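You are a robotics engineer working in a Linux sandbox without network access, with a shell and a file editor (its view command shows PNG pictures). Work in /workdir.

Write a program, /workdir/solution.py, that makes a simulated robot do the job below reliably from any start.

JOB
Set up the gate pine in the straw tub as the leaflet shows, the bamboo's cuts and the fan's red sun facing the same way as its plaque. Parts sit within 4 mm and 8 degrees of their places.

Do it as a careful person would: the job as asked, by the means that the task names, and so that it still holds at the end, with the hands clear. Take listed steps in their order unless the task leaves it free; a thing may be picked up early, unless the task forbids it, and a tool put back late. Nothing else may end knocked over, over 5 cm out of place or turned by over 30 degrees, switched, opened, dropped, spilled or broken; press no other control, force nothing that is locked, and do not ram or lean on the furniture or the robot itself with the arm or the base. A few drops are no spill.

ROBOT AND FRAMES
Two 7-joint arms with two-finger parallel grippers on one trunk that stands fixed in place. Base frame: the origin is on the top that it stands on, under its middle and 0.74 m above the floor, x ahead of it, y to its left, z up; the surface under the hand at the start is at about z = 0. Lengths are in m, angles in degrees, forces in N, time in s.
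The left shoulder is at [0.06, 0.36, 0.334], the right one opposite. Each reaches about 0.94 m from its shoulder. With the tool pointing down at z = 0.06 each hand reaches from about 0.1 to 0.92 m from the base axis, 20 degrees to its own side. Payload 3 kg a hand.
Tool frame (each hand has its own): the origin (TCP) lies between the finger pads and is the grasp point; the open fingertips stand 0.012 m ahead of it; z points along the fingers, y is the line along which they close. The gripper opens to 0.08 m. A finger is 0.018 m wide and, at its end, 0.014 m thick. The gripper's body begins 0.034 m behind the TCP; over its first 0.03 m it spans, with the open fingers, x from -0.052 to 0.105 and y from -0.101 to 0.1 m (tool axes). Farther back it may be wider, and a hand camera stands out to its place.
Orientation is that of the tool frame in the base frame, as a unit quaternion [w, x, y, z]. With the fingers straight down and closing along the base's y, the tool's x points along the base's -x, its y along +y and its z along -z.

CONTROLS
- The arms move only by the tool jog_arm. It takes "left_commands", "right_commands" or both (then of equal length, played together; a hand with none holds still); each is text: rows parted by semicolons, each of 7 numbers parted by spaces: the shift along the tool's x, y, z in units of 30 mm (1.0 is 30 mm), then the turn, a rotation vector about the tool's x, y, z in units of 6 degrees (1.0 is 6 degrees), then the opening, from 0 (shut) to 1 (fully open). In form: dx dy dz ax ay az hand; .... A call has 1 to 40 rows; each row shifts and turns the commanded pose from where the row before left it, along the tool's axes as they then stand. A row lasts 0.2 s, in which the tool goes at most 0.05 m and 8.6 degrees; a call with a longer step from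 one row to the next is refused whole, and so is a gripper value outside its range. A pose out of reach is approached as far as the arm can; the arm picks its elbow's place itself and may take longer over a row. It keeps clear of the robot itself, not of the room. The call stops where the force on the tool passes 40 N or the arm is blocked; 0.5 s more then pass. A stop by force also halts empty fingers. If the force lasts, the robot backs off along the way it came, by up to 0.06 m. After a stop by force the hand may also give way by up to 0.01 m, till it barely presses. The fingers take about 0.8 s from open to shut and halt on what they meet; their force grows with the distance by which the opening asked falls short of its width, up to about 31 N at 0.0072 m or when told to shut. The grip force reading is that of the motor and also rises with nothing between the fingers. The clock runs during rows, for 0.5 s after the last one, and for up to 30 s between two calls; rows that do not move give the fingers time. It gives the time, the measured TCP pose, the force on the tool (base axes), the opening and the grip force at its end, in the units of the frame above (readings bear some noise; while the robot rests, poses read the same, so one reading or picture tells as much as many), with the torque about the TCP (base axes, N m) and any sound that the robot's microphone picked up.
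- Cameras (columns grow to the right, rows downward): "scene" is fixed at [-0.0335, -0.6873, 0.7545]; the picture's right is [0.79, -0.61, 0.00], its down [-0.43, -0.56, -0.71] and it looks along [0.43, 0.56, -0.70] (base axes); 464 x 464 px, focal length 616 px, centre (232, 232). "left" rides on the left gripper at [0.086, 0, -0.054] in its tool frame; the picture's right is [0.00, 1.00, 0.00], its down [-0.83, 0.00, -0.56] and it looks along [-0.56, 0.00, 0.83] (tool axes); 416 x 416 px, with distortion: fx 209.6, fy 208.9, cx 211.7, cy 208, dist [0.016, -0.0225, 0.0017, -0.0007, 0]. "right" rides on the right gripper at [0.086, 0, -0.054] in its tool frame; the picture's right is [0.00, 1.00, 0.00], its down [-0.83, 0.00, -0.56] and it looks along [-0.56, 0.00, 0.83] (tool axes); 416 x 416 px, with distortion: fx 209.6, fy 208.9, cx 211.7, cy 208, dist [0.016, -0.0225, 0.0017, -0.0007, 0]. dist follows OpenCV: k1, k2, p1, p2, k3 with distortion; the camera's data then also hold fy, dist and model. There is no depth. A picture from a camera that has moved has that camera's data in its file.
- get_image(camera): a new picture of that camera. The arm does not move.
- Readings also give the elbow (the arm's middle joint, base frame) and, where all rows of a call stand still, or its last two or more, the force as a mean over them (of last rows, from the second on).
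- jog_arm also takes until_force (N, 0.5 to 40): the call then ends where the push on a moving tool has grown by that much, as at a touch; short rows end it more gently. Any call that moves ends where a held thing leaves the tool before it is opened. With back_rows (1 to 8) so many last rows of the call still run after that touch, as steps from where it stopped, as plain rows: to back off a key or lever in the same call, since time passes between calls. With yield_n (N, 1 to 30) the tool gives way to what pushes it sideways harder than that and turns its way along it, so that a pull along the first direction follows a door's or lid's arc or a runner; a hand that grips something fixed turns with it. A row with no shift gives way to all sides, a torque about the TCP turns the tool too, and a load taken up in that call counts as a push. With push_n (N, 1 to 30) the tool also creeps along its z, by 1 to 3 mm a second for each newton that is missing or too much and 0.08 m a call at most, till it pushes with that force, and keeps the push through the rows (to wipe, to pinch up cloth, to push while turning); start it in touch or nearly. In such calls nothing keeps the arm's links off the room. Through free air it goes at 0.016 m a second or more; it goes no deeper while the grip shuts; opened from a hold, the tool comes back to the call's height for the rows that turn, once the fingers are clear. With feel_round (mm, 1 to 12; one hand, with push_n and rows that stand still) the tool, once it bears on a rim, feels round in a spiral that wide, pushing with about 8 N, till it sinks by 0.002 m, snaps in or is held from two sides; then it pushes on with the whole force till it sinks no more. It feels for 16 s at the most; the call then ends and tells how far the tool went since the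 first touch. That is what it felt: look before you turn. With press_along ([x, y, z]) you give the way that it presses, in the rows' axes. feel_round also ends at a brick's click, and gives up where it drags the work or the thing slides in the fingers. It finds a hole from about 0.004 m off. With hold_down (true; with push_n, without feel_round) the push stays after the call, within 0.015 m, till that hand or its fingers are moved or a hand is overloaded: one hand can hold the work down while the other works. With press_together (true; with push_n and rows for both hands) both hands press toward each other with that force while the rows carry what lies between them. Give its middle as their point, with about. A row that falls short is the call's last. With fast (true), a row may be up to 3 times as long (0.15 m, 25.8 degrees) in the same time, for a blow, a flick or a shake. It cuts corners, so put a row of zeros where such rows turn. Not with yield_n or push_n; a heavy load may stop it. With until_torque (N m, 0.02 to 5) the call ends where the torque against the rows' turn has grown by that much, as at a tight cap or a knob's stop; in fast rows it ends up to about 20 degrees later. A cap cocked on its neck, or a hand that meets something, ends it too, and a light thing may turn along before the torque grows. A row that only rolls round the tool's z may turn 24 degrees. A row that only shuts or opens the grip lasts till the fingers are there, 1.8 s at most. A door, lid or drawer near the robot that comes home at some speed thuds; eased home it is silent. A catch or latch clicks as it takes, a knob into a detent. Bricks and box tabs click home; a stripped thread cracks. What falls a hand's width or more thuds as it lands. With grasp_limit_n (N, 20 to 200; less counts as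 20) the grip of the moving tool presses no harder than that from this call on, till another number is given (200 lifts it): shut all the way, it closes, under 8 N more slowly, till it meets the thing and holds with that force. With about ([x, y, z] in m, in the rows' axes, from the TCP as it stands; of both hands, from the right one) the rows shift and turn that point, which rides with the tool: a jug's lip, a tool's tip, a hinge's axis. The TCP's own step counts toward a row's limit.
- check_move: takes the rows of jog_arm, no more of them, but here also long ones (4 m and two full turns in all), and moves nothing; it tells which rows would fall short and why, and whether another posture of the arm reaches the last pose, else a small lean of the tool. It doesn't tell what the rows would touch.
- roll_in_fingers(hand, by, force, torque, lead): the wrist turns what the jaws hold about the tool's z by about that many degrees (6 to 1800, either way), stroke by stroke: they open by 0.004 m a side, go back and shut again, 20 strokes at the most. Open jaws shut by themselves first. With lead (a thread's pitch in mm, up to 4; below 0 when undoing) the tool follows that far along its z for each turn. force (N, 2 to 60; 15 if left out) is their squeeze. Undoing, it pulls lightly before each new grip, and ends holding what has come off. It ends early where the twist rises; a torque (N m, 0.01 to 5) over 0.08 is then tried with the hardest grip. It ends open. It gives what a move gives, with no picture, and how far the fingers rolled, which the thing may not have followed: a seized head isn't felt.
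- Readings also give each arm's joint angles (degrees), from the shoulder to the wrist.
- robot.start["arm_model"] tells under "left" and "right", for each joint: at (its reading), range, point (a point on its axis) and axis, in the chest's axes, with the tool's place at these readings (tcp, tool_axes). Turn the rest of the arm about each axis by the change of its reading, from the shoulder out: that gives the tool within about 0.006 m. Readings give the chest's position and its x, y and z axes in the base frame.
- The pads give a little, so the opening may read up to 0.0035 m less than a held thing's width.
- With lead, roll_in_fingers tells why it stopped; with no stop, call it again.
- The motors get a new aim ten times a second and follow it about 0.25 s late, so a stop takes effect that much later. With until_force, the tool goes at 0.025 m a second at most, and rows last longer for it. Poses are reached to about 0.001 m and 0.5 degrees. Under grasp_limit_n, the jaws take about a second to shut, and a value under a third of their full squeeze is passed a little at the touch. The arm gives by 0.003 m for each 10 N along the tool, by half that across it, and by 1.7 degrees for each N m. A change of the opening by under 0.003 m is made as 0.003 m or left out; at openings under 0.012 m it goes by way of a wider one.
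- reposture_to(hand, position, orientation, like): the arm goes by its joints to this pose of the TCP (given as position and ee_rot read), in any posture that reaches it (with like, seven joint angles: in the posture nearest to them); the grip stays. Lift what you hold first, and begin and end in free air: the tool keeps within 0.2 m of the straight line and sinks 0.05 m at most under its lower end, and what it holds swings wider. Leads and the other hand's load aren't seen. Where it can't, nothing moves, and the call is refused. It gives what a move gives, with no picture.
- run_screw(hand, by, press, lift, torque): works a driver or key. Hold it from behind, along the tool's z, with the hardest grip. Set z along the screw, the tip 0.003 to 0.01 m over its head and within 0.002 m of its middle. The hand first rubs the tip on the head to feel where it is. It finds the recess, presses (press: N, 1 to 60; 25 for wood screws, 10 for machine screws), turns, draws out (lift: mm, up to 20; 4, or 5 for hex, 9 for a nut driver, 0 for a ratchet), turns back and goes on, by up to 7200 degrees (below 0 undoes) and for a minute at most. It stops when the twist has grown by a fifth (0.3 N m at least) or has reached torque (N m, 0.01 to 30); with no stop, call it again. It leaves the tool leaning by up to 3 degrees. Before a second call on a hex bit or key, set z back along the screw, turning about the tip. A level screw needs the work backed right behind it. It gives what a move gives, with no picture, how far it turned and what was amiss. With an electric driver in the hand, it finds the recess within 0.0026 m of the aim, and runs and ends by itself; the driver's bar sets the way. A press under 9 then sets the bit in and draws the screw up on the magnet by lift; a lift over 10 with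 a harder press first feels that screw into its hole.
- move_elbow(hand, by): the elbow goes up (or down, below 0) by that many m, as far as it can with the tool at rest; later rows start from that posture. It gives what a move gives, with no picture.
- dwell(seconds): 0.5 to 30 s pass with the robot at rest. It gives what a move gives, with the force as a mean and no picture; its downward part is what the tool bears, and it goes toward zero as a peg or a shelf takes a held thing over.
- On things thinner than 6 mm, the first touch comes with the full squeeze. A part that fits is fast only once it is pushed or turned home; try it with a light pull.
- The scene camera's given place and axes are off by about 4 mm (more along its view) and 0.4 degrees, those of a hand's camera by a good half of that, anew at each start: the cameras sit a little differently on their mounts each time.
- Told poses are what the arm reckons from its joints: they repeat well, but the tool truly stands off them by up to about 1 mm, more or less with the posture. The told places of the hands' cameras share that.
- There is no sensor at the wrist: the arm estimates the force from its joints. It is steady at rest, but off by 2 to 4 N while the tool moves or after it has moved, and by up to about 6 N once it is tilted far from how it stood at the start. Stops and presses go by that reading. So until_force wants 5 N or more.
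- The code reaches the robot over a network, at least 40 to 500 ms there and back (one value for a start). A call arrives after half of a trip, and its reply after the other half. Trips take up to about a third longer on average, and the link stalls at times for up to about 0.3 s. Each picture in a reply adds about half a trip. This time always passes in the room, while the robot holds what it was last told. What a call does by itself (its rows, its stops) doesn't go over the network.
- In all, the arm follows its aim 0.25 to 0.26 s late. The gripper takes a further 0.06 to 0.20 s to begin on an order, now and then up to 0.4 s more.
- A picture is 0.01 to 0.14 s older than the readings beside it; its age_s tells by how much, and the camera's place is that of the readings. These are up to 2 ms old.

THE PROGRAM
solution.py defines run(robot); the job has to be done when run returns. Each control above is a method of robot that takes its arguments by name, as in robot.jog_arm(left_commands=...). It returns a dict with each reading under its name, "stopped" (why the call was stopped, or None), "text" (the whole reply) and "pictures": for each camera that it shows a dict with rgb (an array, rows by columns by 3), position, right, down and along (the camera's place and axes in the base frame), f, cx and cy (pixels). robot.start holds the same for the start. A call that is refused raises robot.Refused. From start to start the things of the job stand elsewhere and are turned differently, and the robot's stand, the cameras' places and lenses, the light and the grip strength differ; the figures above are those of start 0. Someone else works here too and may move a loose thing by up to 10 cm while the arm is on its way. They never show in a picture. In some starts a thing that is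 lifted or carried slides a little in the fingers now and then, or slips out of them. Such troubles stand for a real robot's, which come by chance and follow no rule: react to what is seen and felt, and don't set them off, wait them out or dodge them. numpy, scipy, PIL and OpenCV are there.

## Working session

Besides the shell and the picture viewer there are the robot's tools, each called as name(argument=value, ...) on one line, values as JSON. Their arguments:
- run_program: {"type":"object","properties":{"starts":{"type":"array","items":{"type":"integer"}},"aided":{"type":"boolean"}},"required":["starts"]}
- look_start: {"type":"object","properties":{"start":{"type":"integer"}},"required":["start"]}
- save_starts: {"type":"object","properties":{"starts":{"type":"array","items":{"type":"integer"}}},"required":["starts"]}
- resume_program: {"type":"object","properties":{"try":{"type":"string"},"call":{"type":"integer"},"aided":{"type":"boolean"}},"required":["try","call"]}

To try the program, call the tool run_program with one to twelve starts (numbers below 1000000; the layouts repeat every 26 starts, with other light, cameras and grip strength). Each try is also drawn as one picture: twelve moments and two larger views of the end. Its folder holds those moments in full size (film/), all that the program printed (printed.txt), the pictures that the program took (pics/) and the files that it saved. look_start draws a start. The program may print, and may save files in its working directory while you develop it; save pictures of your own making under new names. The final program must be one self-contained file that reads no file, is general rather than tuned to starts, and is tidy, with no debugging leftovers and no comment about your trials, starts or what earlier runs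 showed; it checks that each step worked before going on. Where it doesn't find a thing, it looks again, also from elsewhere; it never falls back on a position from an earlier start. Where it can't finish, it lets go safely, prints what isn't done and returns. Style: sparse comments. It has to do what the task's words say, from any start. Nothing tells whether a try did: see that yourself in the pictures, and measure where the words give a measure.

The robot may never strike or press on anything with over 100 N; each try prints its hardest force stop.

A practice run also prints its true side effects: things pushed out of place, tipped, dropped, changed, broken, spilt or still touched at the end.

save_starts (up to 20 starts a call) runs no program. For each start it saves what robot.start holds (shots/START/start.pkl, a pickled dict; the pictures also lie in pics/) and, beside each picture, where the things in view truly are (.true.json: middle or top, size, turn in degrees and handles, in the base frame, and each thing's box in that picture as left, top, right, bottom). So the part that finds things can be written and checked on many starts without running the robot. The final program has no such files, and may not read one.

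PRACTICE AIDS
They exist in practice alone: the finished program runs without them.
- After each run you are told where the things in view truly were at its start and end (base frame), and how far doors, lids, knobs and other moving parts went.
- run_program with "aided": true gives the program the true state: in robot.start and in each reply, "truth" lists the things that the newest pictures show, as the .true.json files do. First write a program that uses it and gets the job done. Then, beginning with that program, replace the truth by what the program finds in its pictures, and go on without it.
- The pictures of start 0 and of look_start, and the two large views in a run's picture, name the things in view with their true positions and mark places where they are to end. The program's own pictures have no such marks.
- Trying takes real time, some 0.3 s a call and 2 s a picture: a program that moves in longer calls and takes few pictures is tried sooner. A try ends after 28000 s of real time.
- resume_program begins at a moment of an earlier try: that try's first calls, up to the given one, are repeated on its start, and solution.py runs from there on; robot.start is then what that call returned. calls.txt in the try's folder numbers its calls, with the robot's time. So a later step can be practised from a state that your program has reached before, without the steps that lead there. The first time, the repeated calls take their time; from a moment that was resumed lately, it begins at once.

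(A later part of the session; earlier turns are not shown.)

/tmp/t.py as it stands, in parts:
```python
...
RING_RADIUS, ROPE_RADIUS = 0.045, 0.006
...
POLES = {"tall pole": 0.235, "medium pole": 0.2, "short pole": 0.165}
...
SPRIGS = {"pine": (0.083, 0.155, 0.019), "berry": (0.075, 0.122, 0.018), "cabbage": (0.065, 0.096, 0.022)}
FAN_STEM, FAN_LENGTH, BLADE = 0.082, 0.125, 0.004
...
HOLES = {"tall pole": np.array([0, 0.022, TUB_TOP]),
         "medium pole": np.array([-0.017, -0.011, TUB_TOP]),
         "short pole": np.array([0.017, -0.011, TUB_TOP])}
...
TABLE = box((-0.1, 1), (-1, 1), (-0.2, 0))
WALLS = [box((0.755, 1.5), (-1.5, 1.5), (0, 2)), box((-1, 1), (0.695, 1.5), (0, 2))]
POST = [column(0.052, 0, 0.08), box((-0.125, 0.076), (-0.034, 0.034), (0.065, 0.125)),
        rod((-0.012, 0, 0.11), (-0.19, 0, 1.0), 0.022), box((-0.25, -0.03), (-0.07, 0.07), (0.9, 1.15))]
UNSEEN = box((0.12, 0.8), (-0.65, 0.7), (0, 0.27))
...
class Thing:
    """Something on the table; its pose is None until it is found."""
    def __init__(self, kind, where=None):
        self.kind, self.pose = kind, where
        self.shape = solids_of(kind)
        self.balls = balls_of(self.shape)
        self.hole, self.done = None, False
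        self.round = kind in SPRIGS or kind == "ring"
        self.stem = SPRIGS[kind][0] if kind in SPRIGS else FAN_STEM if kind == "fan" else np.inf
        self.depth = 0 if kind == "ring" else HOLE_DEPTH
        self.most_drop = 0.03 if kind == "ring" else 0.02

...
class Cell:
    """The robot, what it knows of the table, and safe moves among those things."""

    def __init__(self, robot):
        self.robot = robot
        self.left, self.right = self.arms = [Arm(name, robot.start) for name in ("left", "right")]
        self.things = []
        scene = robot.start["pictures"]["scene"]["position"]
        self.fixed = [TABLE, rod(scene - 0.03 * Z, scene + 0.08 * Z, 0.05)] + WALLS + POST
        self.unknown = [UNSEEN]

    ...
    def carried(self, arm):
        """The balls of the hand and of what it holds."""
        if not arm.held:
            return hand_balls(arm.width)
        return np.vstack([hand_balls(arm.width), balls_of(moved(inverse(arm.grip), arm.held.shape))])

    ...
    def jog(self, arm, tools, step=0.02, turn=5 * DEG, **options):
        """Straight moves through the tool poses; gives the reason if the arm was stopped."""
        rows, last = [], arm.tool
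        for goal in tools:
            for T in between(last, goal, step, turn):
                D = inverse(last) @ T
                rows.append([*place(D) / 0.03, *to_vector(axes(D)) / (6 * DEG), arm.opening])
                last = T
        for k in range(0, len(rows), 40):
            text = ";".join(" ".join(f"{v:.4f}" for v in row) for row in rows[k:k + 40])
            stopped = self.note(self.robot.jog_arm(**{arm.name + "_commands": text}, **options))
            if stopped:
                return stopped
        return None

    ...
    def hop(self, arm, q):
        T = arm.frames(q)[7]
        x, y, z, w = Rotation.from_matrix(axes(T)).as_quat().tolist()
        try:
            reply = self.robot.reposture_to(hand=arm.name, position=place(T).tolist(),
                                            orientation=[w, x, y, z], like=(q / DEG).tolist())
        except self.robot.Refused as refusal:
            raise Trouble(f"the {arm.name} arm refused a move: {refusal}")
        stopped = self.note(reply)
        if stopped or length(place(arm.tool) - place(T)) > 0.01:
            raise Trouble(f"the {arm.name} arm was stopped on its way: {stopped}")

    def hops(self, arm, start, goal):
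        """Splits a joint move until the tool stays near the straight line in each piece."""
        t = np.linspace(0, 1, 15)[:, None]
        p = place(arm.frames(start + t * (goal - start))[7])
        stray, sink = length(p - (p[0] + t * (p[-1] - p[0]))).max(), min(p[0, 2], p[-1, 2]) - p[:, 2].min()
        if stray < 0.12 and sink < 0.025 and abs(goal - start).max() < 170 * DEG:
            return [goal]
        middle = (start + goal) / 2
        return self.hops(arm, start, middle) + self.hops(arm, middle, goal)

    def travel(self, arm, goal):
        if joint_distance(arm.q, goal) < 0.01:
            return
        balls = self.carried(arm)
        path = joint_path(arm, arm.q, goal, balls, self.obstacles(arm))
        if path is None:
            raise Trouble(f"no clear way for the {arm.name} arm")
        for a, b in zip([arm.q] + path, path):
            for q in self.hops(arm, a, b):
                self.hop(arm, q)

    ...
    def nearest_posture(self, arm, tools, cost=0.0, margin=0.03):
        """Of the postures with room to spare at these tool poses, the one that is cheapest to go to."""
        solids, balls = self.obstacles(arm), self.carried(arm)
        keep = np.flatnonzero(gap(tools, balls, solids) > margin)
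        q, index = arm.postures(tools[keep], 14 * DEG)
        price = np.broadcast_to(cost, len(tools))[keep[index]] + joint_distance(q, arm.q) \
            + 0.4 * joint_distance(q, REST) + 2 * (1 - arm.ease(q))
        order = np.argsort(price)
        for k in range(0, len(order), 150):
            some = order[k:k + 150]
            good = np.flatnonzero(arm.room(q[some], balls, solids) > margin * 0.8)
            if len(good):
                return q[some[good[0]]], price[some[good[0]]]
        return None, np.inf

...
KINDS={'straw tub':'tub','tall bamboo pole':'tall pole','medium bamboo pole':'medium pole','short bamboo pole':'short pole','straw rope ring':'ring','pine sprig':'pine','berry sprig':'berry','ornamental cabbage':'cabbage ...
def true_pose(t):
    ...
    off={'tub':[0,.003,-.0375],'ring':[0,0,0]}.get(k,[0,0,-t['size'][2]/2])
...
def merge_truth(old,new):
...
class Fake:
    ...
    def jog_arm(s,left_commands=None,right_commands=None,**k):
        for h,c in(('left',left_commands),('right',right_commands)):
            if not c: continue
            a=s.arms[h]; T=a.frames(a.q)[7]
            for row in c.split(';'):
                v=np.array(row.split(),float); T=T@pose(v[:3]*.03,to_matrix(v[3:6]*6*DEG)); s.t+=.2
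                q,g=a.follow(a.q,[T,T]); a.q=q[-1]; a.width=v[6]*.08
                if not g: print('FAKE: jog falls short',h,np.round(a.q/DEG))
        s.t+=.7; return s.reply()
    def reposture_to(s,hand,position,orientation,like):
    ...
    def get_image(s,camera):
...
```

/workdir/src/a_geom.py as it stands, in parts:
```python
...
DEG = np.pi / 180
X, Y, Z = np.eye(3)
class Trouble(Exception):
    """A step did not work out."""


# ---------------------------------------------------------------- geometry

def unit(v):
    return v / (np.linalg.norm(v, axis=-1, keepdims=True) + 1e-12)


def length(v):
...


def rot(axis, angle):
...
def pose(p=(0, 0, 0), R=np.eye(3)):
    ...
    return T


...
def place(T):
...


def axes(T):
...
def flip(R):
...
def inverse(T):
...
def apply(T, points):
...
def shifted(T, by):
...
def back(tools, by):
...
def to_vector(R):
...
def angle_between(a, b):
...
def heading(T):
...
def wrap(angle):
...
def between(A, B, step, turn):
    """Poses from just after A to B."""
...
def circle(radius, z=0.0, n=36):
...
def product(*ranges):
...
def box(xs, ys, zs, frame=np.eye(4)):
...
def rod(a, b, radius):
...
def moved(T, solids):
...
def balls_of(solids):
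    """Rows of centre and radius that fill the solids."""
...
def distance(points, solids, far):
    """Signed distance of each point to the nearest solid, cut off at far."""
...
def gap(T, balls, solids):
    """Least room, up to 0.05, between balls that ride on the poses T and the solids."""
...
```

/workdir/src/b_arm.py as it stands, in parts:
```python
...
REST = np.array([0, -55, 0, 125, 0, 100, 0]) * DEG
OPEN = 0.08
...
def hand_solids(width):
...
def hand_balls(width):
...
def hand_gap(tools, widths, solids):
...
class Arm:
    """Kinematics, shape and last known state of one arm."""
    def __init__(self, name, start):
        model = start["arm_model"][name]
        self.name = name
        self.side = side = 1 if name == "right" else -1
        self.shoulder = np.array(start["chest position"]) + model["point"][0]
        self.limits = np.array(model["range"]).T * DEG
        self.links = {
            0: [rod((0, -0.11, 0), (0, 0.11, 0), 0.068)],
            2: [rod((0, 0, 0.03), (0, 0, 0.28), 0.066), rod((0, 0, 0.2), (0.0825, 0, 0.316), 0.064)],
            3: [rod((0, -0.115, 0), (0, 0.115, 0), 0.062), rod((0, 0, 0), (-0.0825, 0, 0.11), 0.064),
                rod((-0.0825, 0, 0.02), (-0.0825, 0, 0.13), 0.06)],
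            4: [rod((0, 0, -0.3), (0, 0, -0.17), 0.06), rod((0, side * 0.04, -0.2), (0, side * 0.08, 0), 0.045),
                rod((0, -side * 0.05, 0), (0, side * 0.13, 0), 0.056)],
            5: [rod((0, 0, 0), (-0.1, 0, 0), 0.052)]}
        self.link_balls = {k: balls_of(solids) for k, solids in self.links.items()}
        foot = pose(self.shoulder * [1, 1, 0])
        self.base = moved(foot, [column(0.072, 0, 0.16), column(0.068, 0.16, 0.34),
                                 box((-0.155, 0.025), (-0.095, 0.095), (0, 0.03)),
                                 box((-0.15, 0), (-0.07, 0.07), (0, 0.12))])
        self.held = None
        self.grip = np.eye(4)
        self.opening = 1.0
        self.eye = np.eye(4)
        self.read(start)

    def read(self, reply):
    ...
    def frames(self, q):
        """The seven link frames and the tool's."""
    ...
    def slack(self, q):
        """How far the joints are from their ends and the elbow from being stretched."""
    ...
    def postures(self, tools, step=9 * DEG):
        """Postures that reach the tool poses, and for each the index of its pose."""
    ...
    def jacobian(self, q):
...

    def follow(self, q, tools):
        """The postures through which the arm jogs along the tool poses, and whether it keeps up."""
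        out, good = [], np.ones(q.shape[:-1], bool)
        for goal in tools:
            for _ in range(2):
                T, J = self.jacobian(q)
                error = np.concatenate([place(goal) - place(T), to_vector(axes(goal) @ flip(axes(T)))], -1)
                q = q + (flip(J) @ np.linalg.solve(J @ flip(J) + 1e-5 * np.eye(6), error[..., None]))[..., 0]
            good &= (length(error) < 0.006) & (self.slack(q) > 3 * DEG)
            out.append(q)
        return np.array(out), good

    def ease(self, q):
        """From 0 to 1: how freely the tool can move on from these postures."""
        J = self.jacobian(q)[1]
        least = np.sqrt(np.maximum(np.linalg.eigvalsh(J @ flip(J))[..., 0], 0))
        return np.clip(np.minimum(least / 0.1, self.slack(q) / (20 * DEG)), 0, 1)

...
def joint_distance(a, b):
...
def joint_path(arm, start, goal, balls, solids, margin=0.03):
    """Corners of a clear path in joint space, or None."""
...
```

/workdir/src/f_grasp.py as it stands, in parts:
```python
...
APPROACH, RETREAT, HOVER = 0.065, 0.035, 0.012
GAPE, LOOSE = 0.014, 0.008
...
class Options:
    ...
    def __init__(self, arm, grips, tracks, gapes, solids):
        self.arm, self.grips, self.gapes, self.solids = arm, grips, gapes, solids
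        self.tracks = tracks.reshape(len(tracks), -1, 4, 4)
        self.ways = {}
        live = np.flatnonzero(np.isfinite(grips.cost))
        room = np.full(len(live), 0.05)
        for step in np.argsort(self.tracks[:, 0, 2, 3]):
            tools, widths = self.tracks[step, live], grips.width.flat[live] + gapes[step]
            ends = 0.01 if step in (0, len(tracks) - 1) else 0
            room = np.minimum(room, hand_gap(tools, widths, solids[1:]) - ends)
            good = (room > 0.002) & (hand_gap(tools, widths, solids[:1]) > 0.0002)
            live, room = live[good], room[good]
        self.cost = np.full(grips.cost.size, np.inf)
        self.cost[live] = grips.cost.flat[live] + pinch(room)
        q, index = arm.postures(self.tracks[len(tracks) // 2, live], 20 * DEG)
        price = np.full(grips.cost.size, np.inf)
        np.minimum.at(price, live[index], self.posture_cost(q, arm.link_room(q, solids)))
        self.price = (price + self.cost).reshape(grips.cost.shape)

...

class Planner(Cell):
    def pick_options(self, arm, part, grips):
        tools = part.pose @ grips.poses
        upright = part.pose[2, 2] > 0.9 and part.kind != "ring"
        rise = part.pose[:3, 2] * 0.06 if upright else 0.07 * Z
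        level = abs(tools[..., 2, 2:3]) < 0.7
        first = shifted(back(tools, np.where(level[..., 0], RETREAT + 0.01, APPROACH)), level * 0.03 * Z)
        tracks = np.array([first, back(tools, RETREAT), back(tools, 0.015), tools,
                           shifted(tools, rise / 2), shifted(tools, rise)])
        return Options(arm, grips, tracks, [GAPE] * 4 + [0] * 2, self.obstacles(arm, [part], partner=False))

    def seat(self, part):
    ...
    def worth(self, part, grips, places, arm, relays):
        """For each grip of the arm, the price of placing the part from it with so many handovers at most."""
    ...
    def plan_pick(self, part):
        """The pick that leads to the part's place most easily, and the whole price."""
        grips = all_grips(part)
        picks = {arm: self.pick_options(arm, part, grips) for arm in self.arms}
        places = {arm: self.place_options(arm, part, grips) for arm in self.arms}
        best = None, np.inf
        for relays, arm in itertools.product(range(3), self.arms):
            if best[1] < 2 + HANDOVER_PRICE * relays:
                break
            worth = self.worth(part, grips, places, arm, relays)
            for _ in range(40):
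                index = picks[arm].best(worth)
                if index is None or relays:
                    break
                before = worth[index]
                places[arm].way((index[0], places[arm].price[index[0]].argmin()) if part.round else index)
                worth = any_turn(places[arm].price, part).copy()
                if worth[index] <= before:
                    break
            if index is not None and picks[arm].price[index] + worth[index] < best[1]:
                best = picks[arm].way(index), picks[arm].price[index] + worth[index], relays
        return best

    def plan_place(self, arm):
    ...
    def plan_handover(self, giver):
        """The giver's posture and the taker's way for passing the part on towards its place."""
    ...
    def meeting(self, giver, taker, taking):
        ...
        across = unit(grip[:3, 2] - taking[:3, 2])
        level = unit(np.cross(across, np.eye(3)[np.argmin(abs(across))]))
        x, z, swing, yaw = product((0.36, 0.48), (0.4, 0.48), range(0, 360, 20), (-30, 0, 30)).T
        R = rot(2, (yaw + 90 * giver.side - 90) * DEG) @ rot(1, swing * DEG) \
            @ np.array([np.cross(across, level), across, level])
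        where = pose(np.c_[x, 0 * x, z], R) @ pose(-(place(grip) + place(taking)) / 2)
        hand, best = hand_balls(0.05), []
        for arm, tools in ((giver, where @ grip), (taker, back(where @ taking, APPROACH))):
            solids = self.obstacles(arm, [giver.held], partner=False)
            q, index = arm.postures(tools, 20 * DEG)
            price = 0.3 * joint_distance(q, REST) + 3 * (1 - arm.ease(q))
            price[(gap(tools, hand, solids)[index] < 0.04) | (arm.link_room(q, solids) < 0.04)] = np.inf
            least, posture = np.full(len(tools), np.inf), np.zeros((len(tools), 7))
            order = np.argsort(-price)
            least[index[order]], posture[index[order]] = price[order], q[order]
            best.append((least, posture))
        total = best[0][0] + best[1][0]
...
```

```bash
cd /workdir && python3 - <<'EOF'
s=open('/workdir/src/f_grasp.py').read()
s=s.replace("room = np.minimum(room, hand_gap(tools, widths, solids[1:]) - ends)","room = np.minimum(room, hand_gap(tools, widths, solids[1:] + arm.base) - ends)")
s=s.replace("self.obstacles(arm, [part], partner=False)","self.obstacles(arm, [part], REST)")
s=s.replace("solids = self.obstacles(arm, [giver.held], partner=False)","solids = self.surroundings([giver.held]) + self.other(arm).base")
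s=s.replace("class Planner(Cell):","class Planner(Watcher):")
s=s.replace("best = picks[arm].way(index), picks[arm].price[index] + worth[index], relays","best = picks[arm].way(index), picks[arm].price[index] + worth[index]")
open('/workdir/src/f_grasp.py','w').write(s)
s=open('/workdir/src/b_arm.py').read()
s=s.replace("        self.grip = np.eye(4)\n","        self.grip, self.span = np.eye(4), 0.0\n        self.reserved = []\n")
open('/workdir/src/b_arm.py','w').write(s)
EOF
cat > src/e_cell.py <<'EOF'
# ---------------------------------------------------------------- moving

class Cell:
    """The robot, what it knows of the table, and safe moves among those things."""

    def __init__(self, robot):
        self.robot = robot
        self.left, self.right = self.arms = [Arm(name, robot.start) for name in ("left", "right")]
        self.things, self.tub = [], None
        scene = robot.start["pictures"]["scene"]["position"]
        self.fixed = [TABLE, rod(scene - 0.03 * Z, scene + 0.08 * Z, 0.05)] + POST
        self.walls = list(WALLS)
        self.unknown = [UNSEEN]
        self.refused = []

    def other(self, arm):
        return self.right if arm is self.left else self.left

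    def surroundings(self, skip=()):
        things = [s for thing in self.things if thing not in skip for s in thing.solids()]
        return self.fixed + self.walls + self.unknown + things

    def obstacles(self, arm, skip=(), partner=None):
        """All that the arm must keep clear of, with the other arm as it stands or in the given posture."""
        other = self.other(arm)
        body = other.solids() + other.reserved if partner is None else other.solids(partner, OPEN)
        return self.surroundings([*skip, arm.held]) + other.base + body

    def carried(self, arm):
        """The balls of the hand and of what it holds."""
        held = moved(inverse(arm.grip), arm.held.shape) if arm.held else []
        return balls_of(hand_solids(arm.width) + held)

    def note(self, reply):
        for arm in self.arms:
            arm.read(reply)
            if arm.held:
                arm.held.pose = arm.tool @ inverse(arm.grip)
        for arm in self.arms:
            if arm.held and arm.opening == 0 and arm.width < 0.0008:
                part, arm.held = arm.held, None
                part.lost = True
                raise Trouble(f"the {part.kind} slipped out of the {arm.name} hand")
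        return reply["stopped"]

    def play(self, arm, rows, **options):
        text = ";".join(" ".join(f"{v:.4f}" for v in [*row, arm.opening]) for row in rows)
        try:
            return self.note(self.robot.jog_arm(**{arm.name + "_commands": text}, **options))
        except self.robot.Refused as refusal:
            raise Trouble(f"the {arm.name} arm refused a move: {refusal}")

    def jog(self, arm, tools, step=0.015, turn=4 * DEG, **options):
        """Straight moves through the tool poses; gives the reason if the arm was stopped."""
        rows, last = [], arm.tool
        for goal in tools:
            for T in between(last, goal, step, turn):
                D = inverse(last) @ T
                rows.append([*place(D) / 0.03, *to_vector(axes(D)) / (6 * DEG)])
                last = T
        for k in range(0, len(rows), 40):
            stopped = self.play(arm, rows[k:k + 40], **options)
            if stopped:
                return stopped
        return None

    def glide(self, arm, tools, **options):
        """A jog that has to get there."""
        stopped = self.jog(arm, tools, **options)
        if stopped or length(place(arm.tool) - place(tools[-1])) > 0.005:
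            raise Trouble(f"the {arm.name} arm did not get through: {stopped}")

    def set_fingers(self, arm, width):
        arm.opening = float(np.clip(width / OPEN, 0, 1))
        self.play(arm, np.zeros((2, 6)))

    def hop(self, arm, q, splits=2):
        T = arm.frames(q)[7]
        x, y, z, w = Rotation.from_matrix(axes(T)).as_quat().tolist()
        try:
            reply = self.robot.reposture_to(hand=arm.name, position=place(T).tolist(),
                                            orientation=[w, x, y, z], like=(q / DEG).tolist())
        except self.robot.Refused as refusal:
            print("REFUSED", arm.name, np.round(arm.q / DEG), np.round(q / DEG), refusal)
            if not splits:
                self.refused.append((arm, q))
                raise Trouble(f"the {arm.name} arm refused a move: {refusal}")
            self.hop(arm, (arm.q + q) / 2, splits - 1)
            return self.hop(arm, q, splits - 1)
        stopped = self.note(reply)
        if stopped or length(place(arm.tool) - place(T)) > 0.01:
            raise Trouble(f"the {arm.name} arm was stopped on its way: {stopped}")

    def hops(self, arm, start, goal):
        """Splits a joint move until the tool stays near the straight line in each piece."""
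        t = np.linspace(0, 1, 15)[:, None]
        p = place(arm.frames(start + t * (goal - start))[7])
        stray, sink = length(p - (p[0] + t * (p[-1] - p[0]))).max(), min(p[0, 2], p[-1, 2]) - p[:, 2].min()
        if stray < 0.12 and sink < 0.025 and abs(goal - start).max() < 170 * DEG:
            return [goal]
        middle = (start + goal) / 2
        return self.hops(arm, start, middle) + self.hops(arm, middle, goal)

    def straight_out(self, arm, q, balls, solids):
        """A short straight move from the posture to where there is more room: its tool pose and posture."""
        T, room = arm.frames(q)[7], arm.room(q[None], balls, solids)[0]
        if room > 0.04:
            return None, q
        ways = unit(np.array([Z, -T[:3, 2], Z - T[:3, 2], 0.5 * Z + X, 0.5 * Z - X, 0.5 * Z + Y, 0.5 * Z - Y]))
        tools = shifted(T, np.arange(0.01, 0.101, 0.01)[:, None, None] * ways)
        path, good = arm.follow(np.tile(q, (len(ways), 1)), tools, each=True)
        rooms = np.where(good, arm.room(path, balls, solids), -1)
        clear = np.minimum.accumulate(rooms) > room - 0.002
        gain = np.where(clear, np.minimum(rooms, 0.042) - 0.05 * length(place(tools) - place(T)), -1)
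        best = np.unravel_index(gain.argmax(), gain.shape)
        return (tools[best], path[best]) if gain[best] > room + 0.004 else (None, q)

    def travel(self, arm, goal):
        """To a posture: straight out of any narrow place, by the joints through free air, and straight in."""
        if joint_distance(arm.q, goal) < 0.01:
            return
        balls, solids = self.carried(arm), self.obstacles(arm)
        out, start = self.straight_out(arm, arm.q, balls, solids)
        into, end = self.straight_out(arm, goal, balls, solids)
        path = joint_path(arm, start, end, balls, solids)
        if path is None:
            self.refused.append((arm, goal))
            raise Trouble(f"no clear way for the {arm.name} arm")
        if out is not None:
            self.glide(arm, [out])
        for a, b in zip([arm.q] + path, path):
            for q in self.hops(arm, a, b):
                self.hop(arm, q)
        if into is not None:
            self.glide(arm, [arm.frames(goal)[7]])

    def rest(self, arm):
        if joint_distance(arm.q, REST) > 0.15:
            self.travel(arm, REST)

    def shunned(self, arm, q):
        """A price on postures like those that could not be reached."""
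        return sum(5 * np.maximum(1 - joint_distance(q, bad) / 0.6, 0) for who, bad in self.refused if who is arm)

    def nearest_posture(self, arm, tools, cost=0.0, margin=0.03, like=None):
        """Of the postures with room to spare at these tool poses, the one that is cheapest to go to."""
        solids, balls = self.obstacles(arm), self.carried(arm)
        keep = np.flatnonzero(gap(tools, balls, solids) > margin)
        q, index = arm.postures(tools[keep], (14 if len(keep) > 20 else 5) * DEG)
        price = np.broadcast_to(cost, len(tools))[keep[index]] + joint_distance(q, arm.q if like is None else like) \
            + 0.4 * joint_distance(q, REST) + 2 * (1 - arm.ease(q)) + self.shunned(arm, q)
        order = np.argsort(price)
        for k in range(0, min(len(order), 3000), 150):
            some = order[k:k + 150]
            good = np.flatnonzero(arm.room(q[some], balls, solids) > margin * 0.8)
            if len(good):
                return q[some[good[0]]], price[some[good[0]]]
        return None, np.inf


EOF
python3 - <<'EOF'
s=open('/workdir/src/b_arm.py').read()
a=s.index("    def follow("); b=s.index("    def ease(")
s=s[:a]+'''    def follow(self, q, tools, each=False):
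        """The postures through which the arm jogs along the tool poses, and whether it keeps up."""
        out, good = [], []
        for goal in tools:
            for _ in range(2):
                T, J = self.jacobian(q)
                error = np.concatenate([place(goal) - place(T), to_vector(axes(goal) @ flip(axes(T)))], -1)
                q = q + (flip(J) @ np.linalg.solve(J @ flip(J) + 1e-5 * np.eye(6), error[..., None]))[..., 0]
            good.append((length(error) < 0.006) & (self.slack(q) > 3 * DEG))
            out.append(q)
        return np.array(out), np.array(good) if each else np.all(good, axis=0)

'''+s[b:]
open('/workdir/src/b_arm.py','w').write(s)
s=open('/workdir/src/c_things.py').read()
s=s.replace("self.hole, self.done = None, False","self.hole, self.done, self.lost = None, False, False")
open('/workdir/src/c_things.py','w').write(s)
EOF
cat > src/e_look.py <<'EOF'
# ---------------------------------------------------------------- looking

CAMERA = pose((0.086, 0, -0.054), np.c_[Y, unit(np.array([-0.827, 0, -0.562])), unit(np.array([-0.562, 0, 0.827]))])


def aimed(at, target, roll):
    """Tool poses that put the hand's camera at a place and the target above the fingers in its picture."""
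    along = unit(target - at)
    level = unit(np.cross(along, X) + 1e-6 * Y)
    R = np.stack([level, np.cross(along, level), along], -1) @ rot(2, roll) @ rot(0, -10 * DEG)
    return pose(at, R) @ inverse(CAMERA)


def landmarks(thing):
    """Points of a thing that a good view shows."""
    kind = thing.kind
    if kind == "tub":
        points = np.array([hole for name, hole in HOLES.items() if name != "ring"])
    elif kind == "ring":
        points = circle(RING_RADIUS, n=8)
    else:
        whole = POLES[kind] if kind in POLES else FAN_LENGTH if kind == "fan" else SPRIGS[kind][1]
        points = np.array([0, 0.05, 0.15, 0.3, 0.5, 0.75, 0.85, 0.97])[:, None] * whole * Z
    return apply(thing.pose, points)


class Viewer(Cell):
    def in_sight(self, eyes, points, solids):
        """For each eye and point, whether nothing hides it."""
        way = eyes[:, None] - points
        reach = np.minimum(np.arange(0.012, 0.36, 0.008), length(way)[..., None] - 0.01)
        ray = points[:, None] + unit(way)[:, :, None] * reach[..., None]
        return distance(ray, solids, 0.004).min(-1) > 0.002

    def view(self, arm, thing, before=()):
        """A posture from which the arm's camera sees the thing well, from another side than before; its price."""
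        points, axis = landmarks(thing), thing.pose[:3, 2]
        other = self.other(arm)
        solids = self.surroundings([thing]) + other.base + other.solids()
        points = points[distance(points, [s for t in self.things if t is not thing for s in t.solids()], 0.01) > -0.002]
        target = (points.min(0) + points.max(0)) / 2
        reach = max(0.15, 1.7 * length(points - target).max())
        up, around, far = product((-10, 8, 24, 40, 56, 72), range(0, 360, 15), (1, 1.3, 1.7)).T
        ways = rot(2, around * DEG) @ rot(1, -up * DEG) @ X
        eyes = target + reach * far[:, None] * ways
        cost = 14 * (1 - self.in_sight(eyes, points, solids).mean(-1)) + 3 * (far - 1) + 2 * (up < 20)
        along = abs(ways @ axis)
        cost += 10 * np.maximum(0.75 - along, 0) if thing.kind in ("tub", "ring") else 10 * np.maximum(along - 0.7, 0)
        if (thing.kind in POLES or thing.kind == "fan") and not before:
            cost += 4 * np.maximum(0.6 + ways @ thing.pose[:3, 1], 0)
        for eye in before:
            across = [unit(v - (v @ axis)[..., None] * axis) for v in (ways, eye - target)]
            apart = angle_between(ways, eye - target) if thing.kind in ("tub", "ring") else angle_between(*across)
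            cost += 10 * np.maximum(0.85 - np.sin(apart), 0)
        cost[gap(pose(eyes), np.array([[0, 0, 0, 0.02]]), self.obstacles(arm)) < 0.03] = np.inf
        order = np.argsort(cost)[:np.isfinite(cost).sum()]
        for some in np.split(order, [50, 130]):
            pick, roll = product(some, range(0, 360, 30)).reshape(-1, 2).T
            pick = pick.astype(int)
            tools = aimed(eyes[pick], target, roll * DEG)
            seen = apply(inverse(tools @ CAMERA), points)
            u, v = seen[..., 0] / seen[..., 2], seen[..., 1] / seen[..., 2]
            outside = ((abs(u) > 0.85) | (v < -0.85) | (v > np.where(abs(u) < 0.2, 0.6, 0.22))).mean(-1)
            q, price = self.nearest_posture(arm, tools, cost[pick] + 14 * outside)
            if q is not None:
                return q, price
        return None, np.inf

    def examine(self, thing, arm=None, count=2):
        """Pictures of the thing from different sides, by the given arm or the one better placed."""
        shots = []
        for _ in range(count + 2):
            if len(shots) == count:
                break
            before = [shot.eye for shot in shots]
            free = [arm] if arm else [a for a in self.arms if not a.held]
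            (q, price), viewer = min(((self.view(a, thing, before), a) for a in free), key=lambda v: v[0][1])
            if q is None:
                break
            try:
                if not viewer.held and viewer.width < 0.07:
                    self.rest(viewer) if viewer.room(viewer.q[None], hand_balls(OPEN), self.obstacles(viewer)) < 0.01 else None
                    self.set_fingers(viewer, OPEN)
                self.travel(viewer, q)
            except Trouble as trouble:
                print("VIEW", trouble)
                if thing.lost:
                    raise
                continue
            shots.append(self.snap(viewer))
        if not shots:
            raise Trouble(f"no view of the {thing.kind}")
        return shots


EOF
cat > tools/stub.py <<'EOF'
import pickle
LOG=[]
class Shot:
    def __init__(s,pic): s.eye=np.array(pic['position']); s.pic=pic
class Watcher(Viewer):
    truth=[]; tag=''
    def snap(self,arm):
        r=self.robot.get_image(camera=arm.name); self.truth=merge_truth(self.truth,r.get('truth')); self.now=r.get('truth')
        LOG.append(dict(tag=self.tag,arm=arm.name,pic=r['pictures'][arm.name],truth=list(self.truth),now=self.now,tool={a.name:a.tool for a in self.arms},q={a.name:a.q for a in self.arms},width={a.name:a.width for a in self.arms},
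                        things=[(t.kind,t.pose,t.done,[a.name for a in self.arms if a.held is t]) for t in self.things]))
        return Shot(r['pictures'][arm.name])
    def survey(self):
        c=self; c.truth=merge_truth([],c.robot.start['truth']); c.tag='survey'
        for a in c.arms: c.jog(a,[shifted(a.tool,[-.03,0,max(.4-a.tool[2,3],0)])],step=.04)
        for a in c.arms: c.rest(a)
        for a in c.arms:
            s=-a.side
            for at,to,roll in (((.33,.24*s,.48),(.22,.22*s,0),180),((.38,.33*s,.5),(.42,.33*s,0),0),((.45,.07*s,.5),(.43,.05*s,0),0)):
                d=np.array([-30,-15,0,15,30]); q,_=c.nearest_posture(a,aimed(np.array([at]*5),np.array(to),(d+roll)*DEG),abs(d)/30)
                c.travel(a,q); c.snap(a)
            c.rest(a)
        c.things=[Thing(*true_pose(t)) for t in c.truth]; c.unknown=[]; c.tub=[t for t in c.things if t.kind=='tub'][0]
        pot=[t for t in c.things if t.kind=='pot']; tw=[t for t in c.things if t.kind=='twine']
        d=place(pot[0].pose)-[.66,.53,0] if pot else place(tw[0].pose)-[.66,-.51,0] if tw else np.zeros(3)
        c.walls=[box((.8+d[0],1.5),(-1.5,1.5),(0,2)),box((-1,1),(.685+d[1],1.5),(0,2))]
        c.tag='cal'
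        for a in c.arms: c.examine(c.tub,a,3); c.rest(a)
    def from_truth(self,thing):
        Ts=[true_pose(t)[1] for t in self.now if KINDS.get(t['name'])==thing.kind]
        if not Ts: return 1.
        T=min(Ts,key=lambda T:length(place(T)-place(thing.pose))); d=length(place(T)-place(thing.pose))
        if thing.round and abs(T[2,2])>.9 and thing.kind!='ring': T=pose(place(T),axes(thing.pose))
        thing.pose=T; return d
    def locate(self,thing):
        self.tag='locate '+thing.kind
        if thing.lost:
            for a in self.arms: self.rest(a); self.snap(a); self.from_truth(thing)
            thing.lost=False
        self.examine(thing); self.from_truth(thing)
    def stays(self,arm,thing):
        self.tag='stays '+thing.kind; self.snap(arm); return self.from_truth(thing)<.004
    def gauge(self,holder,fresh=True):
        self.tag='gauge '+holder.held.kind; o=self.other(holder); part=holder.held
        if fresh: self.examine(part,o)
        else: self.snap(o)
        ts=[t for t in self.now if KINDS.get(t['name'])==part.kind]
        half=0 if part.kind=='ring' else ts[0]['size'][2]/2 if ts else 0
        mid=apply(part.pose,half*Z[None])[0]
        if not ts: return 0
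        t=min(ts,key=lambda t:length(mid-t['centre'])); d=np.array(t['centre'])-mid
        print('   gauge',part.kind,np.round(d*1000),'tilt',t['tilt'],round(np.arccos(part.pose[2,2])/DEG),'yaw',t['yaw'],round(heading(part.pose)/DEG))
        if length(d)>.002: part.pose=shifted(part.pose,d); holder.grip=inverse(part.pose)@holder.tool
        return length(d)*(length(d)>.002)
    def check(self,part,arm=None):
        self.tag='check '+part.kind; self.examine(part,arm); self.from_truth(part)
        t=min([t for t in self.now if KINDS.get(t['name'])==part.kind],key=lambda t:length(place(part.pose)[:2]-t['centre'][:2]))
        print('   placed',part.kind,np.round((place(part.pose)-place(self.seat(part)))*1000),'tilt',t['tilt'],'yaw',round(wrap(t['yaw']*DEG-heading(self.tub.pose))/DEG))
def finish(robot):
    pickle.dump(dict(log=LOG,start=robot.start),open('data.pkl','wb'))
EOF
cat > src/g_job.py <<'EOF'
# ---------------------------------------------------------------- the job

class Job(Planner):
    def take(self, part, way, track):
        """Closes in along the track and grips."""
        arm = way.arm
        self.glide(arm, track, step=0.005, until_force=12)
        self.set_fingers(arm, 0)
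        if arm.width < 0.0008 or abs(arm.width + 0.0015 - way.width) > 0.005 + 0.12 * way.width:
            width = arm.width
            self.set_fingers(arm, way.width + GAPE)
            self.jog(arm, track[-2::-1])
            raise Trouble(f"the {part.kind} was not between the fingers ({width})")
        arm.held, arm.grip, arm.span = part, inverse(part.pose) @ arm.tool, arm.width + 0.0015

    def fetch(self, part):
        self.locate(part)
        way, price = self.plan_pick(part)
        if way is None:
            raise Trouble(f"no grip for the {part.kind}")
        print(f"{part.kind}: pick {way.arm.name} price {price:.1f}", np.round(place(way.grip) * 1000), round(np.arccos(-way.grip[2, 2]) / DEG))
        arm, planned = way.arm, part.pose
        self.rest(self.other(arm))
        self.set_fingers(arm, way.width + GAPE)
        self.travel(arm, way.start)
        if not self.stays(arm, part):
            raise Trouble(f"the {part.kind} has moved")
        track = part.pose @ inverse(planned) @ way.track
        self.take(part, way, track[:4])
        self.glide(arm, track[4:], step=0.008)

    def hand_over(self, giver):
        part, taker = giver.held, self.other(giver)
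        for _ in range(3):
            posture, way = self.plan_handover(giver)
            if way is None:
                raise Trouble(f"no way to pass the {part.kind} on")
            print("   handover", taker.name, np.round(place(way.grip) * 1000), round(np.arccos(-way.grip[2, 2]) / DEG), f"{way.price:.1f}")
            self.rest(taker)
            self.travel(giver, posture)
            if self.gauge(giver) < 0.006:
                break
        tool = part.pose @ way.grip
        track = back(tool, np.array([APPROACH, 0.02, 0]))
        self.set_fingers(taker, way.width + GAPE)
        start = self.nearest_posture(taker, track[:1], margin=0.012, like=way.start)[0]
        if start is None:
            raise Trouble(f"the {taker.name} arm does not reach the {part.kind}")
        self.travel(taker, start)
        self.take(part, way, track)
        giver.held = None
        self.set_fingers(giver, giver.span + GAPE)
        self.glide(giver, [back(giver.tool, APPROACH)], step=0.008)

    def insert(self, arm, way):
        """Brings the held part over its place, lets the other camera gauge it there, and lowers it."""
        part, observer = arm.held, self.other(arm)
        self.rest(observer)
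        self.travel(arm, way.start)
        path = arm.follow(arm.q, way.track[1:])[0]
        arm.reserved = [s for q in path[::2] for s in arm.solids(q)]
        # The part's poses along the track, in the tub's frame.
        stages = inverse(self.tub.pose) @ way.track @ inverse(way.grip)
        if self.gauge(arm) > 0.008:
            return False

        def tool(stage):
            return self.tub.pose @ stages[stage] @ arm.grip

        self.glide(arm, [tool(1)], step=0.005, until_force=10)
        self.glide(arm, [tool(1)])
        self.gauge(arm, fresh=False)
        stopped = self.jog(arm, [tool(1), shifted(tool(4), -0.002 * Z)], step=0.005, until_force=8)
        short = arm.tool[2, 3] - tool(4)[2, 3]
        print("   insert", bool(stopped), f"short {short * 1000:.1f}", arm.force, "drop", np.round(1000 * (stages[4][2, 3] - HOLES[part.hole][2] + part.depth)))
        if short > 0.01:
            self.glide(arm, [tool(1)])
            raise Trouble(f"the {part.kind} did not go in")
        arm.held = None
        self.set_fingers(arm, arm.span + LOOSE)
        part.pose = self.seat(part)
        self.glide(arm, [arm.tool @ inverse(way.track[4]) @ T for T in way.track[5:]], step=0.005)
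        return True

    def deliver(self, part):
        for _ in range(6):
            arm = next(a for a in self.arms if a.held is part)
            way = self.plan_place(arm)
            print("   place", arm.name, way and round(way.price, 1))
            if way is None:
                self.hand_over(arm)
            elif self.insert(arm, way):
                return
        raise Trouble(f"the {part.kind} could not be brought to its place")

    def install(self, part, hole):
        part.hole = hole
        for _ in range(4):
            try:
                if not any(arm.held is part for arm in self.arms):
                    self.fetch(part)
                self.deliver(part)
                for arm in self.arms:
                    arm.reserved = []
                self.check(part)
                part.done = True
                return True
            except Trouble as trouble:
                print("TROUBLE", trouble)
                for arm in self.arms:
                    arm.reserved = []
        return False

    def front_poles(self, medium, short):
        """The two front poles in the order that leaves the hands more room."""
        prices = []
        for first, second in ((medium, short), (short, medium)):
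            first.hole, second.hole = first.kind, second.kind
            price, stood = self.plan_pick(first)[1], first.pose
            first.pose = self.seat(first)
            prices.append((price + self.plan_pick(second)[1], len(prices), first, second))
            first.pose = stood
        return min(prices)[2:]

    def work(self):
        self.survey()

        def all_of(kind):
            return [thing for thing in self.things if thing.kind == kind]

        self.install(all_of("tall pole")[0], "tall pole")
        for pole in self.front_poles(all_of("medium pole")[0], all_of("short pole")[0]):
            self.install(pole, pole.kind)
        self.install(all_of("ring")[0], "ring")
        for pine, hole in zip(all_of("pine"), ("left pine", "right pine")):
            self.install(pine, hole)
        for kind in ("fan", "cabbage", "berry"):
            self.install(all_of(kind)[0], kind)
        for arm in self.arms:
            self.rest(arm)


def run(robot):
    try:
        Job(robot).work()
    finally:
        finish(robot)
EOF
cat > tools/mk.sh <<'EOF'
#!/bin/bash
cd /workdir; cat src/a_geom.py src/b_arm.py src/c_things.py src/e_cell.py src/e_look.py tools/truth.py tools/stub.py src/f_grasp.py src/g_job.py > solution.py
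EOF
cat > tools/fakerun.py <<'EOF'
import sys,time,os
os.chdir('/tmp')
def from_truth(self,thing): return 0.
Watcher.from_truth=from_truth
def gauge(self,holder,fresh=True):
    if fresh: self.examine(holder.held,self.other(holder))
    return 0
Watcher.gauge=gauge
Watcher.check=lambda self,part,arm=None: self.examine(part,arm)
_take=Job.take
def take(self,part,way,track):
    self.robot.minw[way.arm.name]=way.width-.0015; _take(self,part,way,track)
Job.take=take
_inst=Job.install
Job.install=lambda self,part,hole: _inst(self,part,hole)
for n in sys.argv[1:]:
    t=time.time(); f=Fake(int(n)); f.minw={'left':0,'right':0}
    try: run(f)
    except IndexError: print('missing part')
    print('==',n,'cpu %.0f robot %.0f calls %d pics %d'%(time.time()-t,f.t,f.calls,f.pics))
EOF
sed -i 's/a.width=v\[6\]\*.08/a.width=max(v[6]*.08,s.minw[h])/' tools/fake.py
tools/mk.sh; cat solution.py tools/fake.py tools/fakerun.py > /tmp/t.py; export OMP_NUM_THREADS=1 OPENBLAS_NUM_THREADS=1; python3 /tmp/t.py 4 2>&1 | tail -50
```

```text
tall pole: pick left price 0.9 [ -1.   4. 189.] 64
   place left 0.5
   insert False short -2.0 [0 0 0] drop 0.0
medium pole: pick right price 2.6 [  0.   0. 152.] 38
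   place right 1.3
   insert False short -2.0 [0 0 0] drop 10.0
short pole: pick left price 4.9 [ 3. -3. 96.] 77
   place left 4.0
   insert False short -2.0 [0 0 0] drop 0.0
ring: pick right price 8.1 [44.  8.  8.] 0
   place right None
   handover left [-16.  45.   1.] 72 4.5
   place left 3.8
   insert False short -2.0 [0 0 0] drop 30.0
pine: pick left price 2.3 [  0.   2. 119.] 90
   place left 0.5
   insert False short -2.0 [0 0 0] drop -0.0
pine: pick right price 2.3 [ -0.   2. 119.] 78
   place right 0.6
   insert False short -2.0 [0 0 0] drop -0.0
fan: pick left price 3.9 [ -0.   0. 112.] 0
   place left 3.2
   insert False short -2.0 [0 0 0] drop 20.0
cabbage: pick right price 2.4 [-0.  2. 81.] 66
   place right 0.7
   insert False short -2.0 [0 0 0] drop -0.0
berry: pick left price 4.1 [ 1.  3. 65.] 90
   place left 2.6
   insert False short -2.0 [0 0 0] drop 10.0
Traceback (most recent call last):
  File "/tmp/t.py", line 1274, in <module>
    try: run(f)
         ~~~^^^
  File "/tmp/t.py", line 1222, in run
    Job(robot).work()
    ~~~~~~~~~~~~~~~^^
  File "/tmp/t.py", line 1217, in work
    self.rest(arm)
    ~~~~~~~~~^^^^^
  File "/tmp/t.py", line 609, in rest
    self.travel(arm, REST)
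    ~~~~~~~~~~~^^^^^^^^^^^
  File "/tmp/t.py", line 598, in travel
    raise Trouble(f"no clear way for the {arm.name} arm")
Trouble: no clear way for the left arm
```

```bash
cd /workdir && python3 - <<'EOF'
s=open('/workdir/src/e_cell.py').read()
s=s.replace('''        if joint_distance(arm.q, REST) > 0.15:
            self.travel(arm, REST)
''','''        if joint_distance(arm.q, REST) < 0.15:
            return
        try:
            self.travel(arm, REST)
        except Blocked:
            self.travel(self.other(arm), REST)
            self.travel(arm, REST)
''')
s=s.replace('''            self.refused.append((arm, goal))
            raise Trouble(f"no clear way for the {arm.name} arm")''','''            self.refused.append((arm, goal))
            raise Blocked(f"no clear way for the {arm.name} arm")''')
s=s.replace('''                self.refused.append((arm, q))
                raise Trouble(''','''                self.refused.append((arm, q))
                raise Blocked(''')
open('/workdir/src/e_cell.py','w').write(s)
s=open('/workdir/src/a_geom.py').read()
s=s.replace('''    """A step did not work out."""
''','''    """A step did not work out."""


class Blocked(Trouble):
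    """An arm has no way to where it should go."""
''')
open('/workdir/src/a_geom.py','w').write(s)
s=open('/workdir/src/e_look.py').read()
s=s.replace('''            except Trouble as trouble:
                print("VIEW", trouble)
                if thing.lost:
                    raise
                continue''','''            except Blocked as trouble:
                print("VIEW", trouble)
                continue''')
open('/workdir/src/e_look.py','w').write(s)
EOF
tools/mk.sh; cat solution.py tools/fake.py tools/fakerun.py > /tmp/t.py; export OMP_NUM_THREADS=1 OPENBLAS_NUM_THREADS=1; python3 /tmp/t.py 4 2>&1 | tail -2
```

```text
   insert False short -2.0 [0 0 0] drop 10.0
== 4 cpu 96 robot 807 calls 395 pics 77
```

run_program(starts=[56], aided=true)

```text
start 56: the program ran to its end; ended at 1329 s after 693 calls; force stops 0; side effects: none; picture: runs/012_start56/film.png
truly, at the start (base frame, m): straw tub middle [0.356, 0.016, 0.038], turned -102.0 degrees; tall bamboo pole middle [0.395, 0.246, 0.125], turned -67.0 degrees; medium bamboo pole middle [0.384, 0.192, 0.108], turned -142.0 degrees; short bamboo pole middle [0.405, 0.3, 0.09], turned -82.0 degrees; straw rope ring middle [0.13, 0.106, 0.007], turned -10.0 degrees; pine sprig middle [0.153, -0.052, 0.019], turned 17.0 degrees; pine sprig middle [0.461, -0.142, 0.019], turned 122.0 degrees; berry sprig middle [0.195, -0.393, 0.04], turned -53.0 degrees; ornamental cabbage middle [0.486, -0.268, 0.014], turned -117.0 degrees; gold fan middle [0.307, -0.339, 0.069], turned -113.0 degrees; leaflet middle [0.666, -0.004, 0.133], turned -86.0 degrees; twine ball middle [0.66, -0.51, 0.035], turned -90.0 degrees; clay flower pot middle [0.66, 0.53, 0.07], turned -90.0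 degrees; pole stand middle [0.395, 0.246, 0.02], turned -102.0 degrees; sprig stand middle [0.265, -0.27, 0.021], turned -88.0 degrees
truly, at the end (base frame, m): straw tub middle [0.356, 0.016, 0.038], turned -102.0 degrees; tall bamboo pole middle [0.381, 0.011, 0.147], turned -105.0 degrees; medium bamboo pole middle [0.351, 0.034, 0.13], turned -100.0 degrees; short bamboo pole middle [0.344, 0.0, 0.112], turned -101.0 degrees; straw rope ring middle [0.356, 0.011, 0.082], turned -93.0 degrees; pine sprig middle [0.103, -0.055, 0.019], turned -169.0 degrees; pine sprig middle [0.514, -0.251, 0.019], turned -57.0 degrees; berry sprig middle [0.195, -0.393, 0.04], turned -53.0 degrees; ornamental cabbage middle [0.29, 0.03, 0.078], turned -133.0 degrees; gold fan middle [0.307, -0.031, 0.093], turned -96.0 degrees
ded pose now lies on the row's line, as far along as the tool got
pine: pick left price 4.1 [-1.  3. 61.] 90
TROUBLE the left arm did not get through: stopped in row 13 (left hand): the force on the tool changed by as much as was asked; the commanded pose now lies on the row's line, as far along as the tool got
pine: pick right price 2.1 [-1.  3. 62.] 75
   place right 1.1
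   gauge pine [-0.  0.  0.] tilt 0 0 yaw -152.0 -152
   gauge pine [-0.  0. -1.] tilt 1 0 yaw -102.0 -102
   insert True short 10.4 [ 0.1 -0.6 -0.9] drop 10.0
TROUBLE the pine did not go in
   place right 1.1
   gauge pine [-1. -0.  0.] tilt 1 0 yaw -152.0 -152
   gauge pine [-1. -0. -0.] tilt 1 0 yaw -102.0 -102
   insert True short 10.4 [ 2.1 -2.4  1.5] drop 10.0
TROUBLE the pine did not go in
   place right 1.1
   gauge pine [-1.  0. -0.] tilt 0 0 yaw -152.0 -152
   gauge pine [-1. -0.  0.] tilt 1 0 yaw -102.0 -102
   insert True short 11.1 [ 1.5 -0.3 -0.2] drop 10.0
TROUBLE the pine did not go in
   place right 1.1
   gauge pine [-0.  0. -1.] tilt 0 0 yaw -152.0 -152
   gauge pine [-1. -0. -1.] tilt 1 0 yaw -102.0 -102
   insert True short 10.6 [ 2.  -0.7 -2.1] drop 10.0
TROUBLE the pine did not go in
fan: pick right price 3.8 [ 3.  1. 73.] 75
   place right 2.8
   gauge fan [ 0.  2. -1.] tilt 2 0 yaw -96.0 -102
   gauge fan [-0.  0. -0.] tilt 1 1 yaw -96.0 -102
   insert False short -2.2 [0.1 1.3 0.3] drop 5.0
   placed fan [3. 1. 0.] tilt 3 yaw 6
cabbage: pick right price 5.7 [ 0.  3. 32.] 75
   place right None
   handover left [-0. -1. 82.] 42 1.8
   gauge cabbage [-1. -1. -0.] tilt 17 17 yaw 147.0 -176
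   place left 1.2
REFUSED left [  -0.  -41.   39.  137.  -10.   37. -119.] [  15.  -37.   43.  134. -104.  -10. -137.] it found no way there; nothing moved
REFUSED left [   8.  -38.   40.  135.  -58.   14. -127.] [  15.  -37.   43.  134. -104.  -10. -137.] it found no way there; nothing moved
   gauge cabbage [ 1. -2.  1.] tilt 3 0 yaw -134.0 -102
   gauge cabbage [ 0.  0. -1.] tilt 3 0 yaw -134.0 -102
   insert True short 0.1 [-0.2  1.4 -0.4] drop -0.0
   placed cabbage [ 1. -1. -0.] tilt 2 yaw -31
berry: pick right price 4.4 [ 2.  1. 99.] 78
TROUBLE the berry was not between the fingers (0.0)
berry: pick right price 4.4 [ 2.  1. 99.] 78
TROUBLE the berry was not between the fingers (0.0)
berry: pick right price 4.4 [ 2.  1. 99.] 78
TROUBLE the berry was not between the fingers (0.0)
berry: pick right price 4.4 [ 2.  1. 99.] 78
TROUBLE the berry was not between the fingers (0.0)
```

```bash
cd /workdir && head -n 42 runs/012_start56/printed.txt | cut -c1-170
```

```text
tall pole: pick left price 0.9 [ -1.   4. 189.] 64
   place left 0.5
   gauge tall pole [-1.  0. -0.] tilt 0 0 yaw -101.0 -102
   gauge tall pole [-1.  1. -0.] tilt 0 1 yaw -101.0 -102
   insert False short -1.0 [-1.  -5.4  7.8] drop 0.0
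   placed tall pole [-0.  0. -1.] tilt 0 yaw 0
medium pole: pick right price 2.7 [  0.   0. 152.] 38
   place right 1.4
   gauge medium pole [-0. -0.  0.] tilt 0 0 yaw -101.0 -102
   gauge medium pole [-1.  0.  0.] tilt 0 0 yaw -102.0 -102
   insert False short -1.6 [-1.8  2.1 -0.9] drop 10.0
   placed medium pole [ 0.  1. -1.] tilt 0 yaw 1
short pole: pick left price 4.5 [ 3. -3. 96.] 77
REFUSED right [  44.  -27.   22.  141. -105.   28.    8.] [  38.  -90.   16.  165. -110.  -24.   53.] it found no way there; nothing moved
REFUSED right [  41.  -59.   19.  153. -107.    2.   30.] [  38.  -90.   16.  165. -110.  -24.   53.] it found no way there; nothing moved
   place left 4.0
   gauge short pole [  0.  -0. -16.] tilt 1 0 yaw -104.0 -102
   place left 4.0
   gauge short pole [-0. -0.  1.] tilt 1 0 yaw -104.0 -102
   gauge short pole [-0.  0.  0.] tilt 1 0 yaw -104.0 -102
   insert False short -1.0 [0.4 0.4 0.5] drop -0.0
   placed short pole [-1. -1. -1.] tilt 0 yaw -2
ring: pick right price 8.1 [44.  8.  8.] 0
   place right None
   handover left [ -8. -47.   1.] 72 4.5
   gauge ring [-4.  2. -5.] tilt 37 36 yaw -143.0 -142
   handover left [ -8. -47.   1.] 72 4.5
   gauge ring [-0. -0.  0.] tilt 37 36 yaw -143.0 -142
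   place left 4.1
   gauge ring [  1.  -1. -15.] tilt 19 0 yaw 149.0 148
   place left 3.2
   gauge ring [0. 0. 0.] tilt 19 0 yaw 148.0 148
   gauge ring [ 0. -0. -0.] tilt 19 0 yaw -101.0 -102
   insert False short 122.8 [ 1.1  1.5 -3. ] drop 20.0
TROUBLE the ring did not go in
   place left 3.2
   gauge ring [-1. -0. -0.] tilt 19 0 yaw 148.0 148
   gauge ring [ 1. -1. -0.] tilt 19 0 yaw -101.0 -102
   insert False short 122.2 [ 2.3 -0.3 -1.3] drop 20.0
TROUBLE the ring did not go in
   place left 3.2
REFUSED left [  2. -55.  72. 151. 126. -11.  24.] [  -5.  -37.   55.  128.   66.   42. -110.] it found no way there; nothing moved
```

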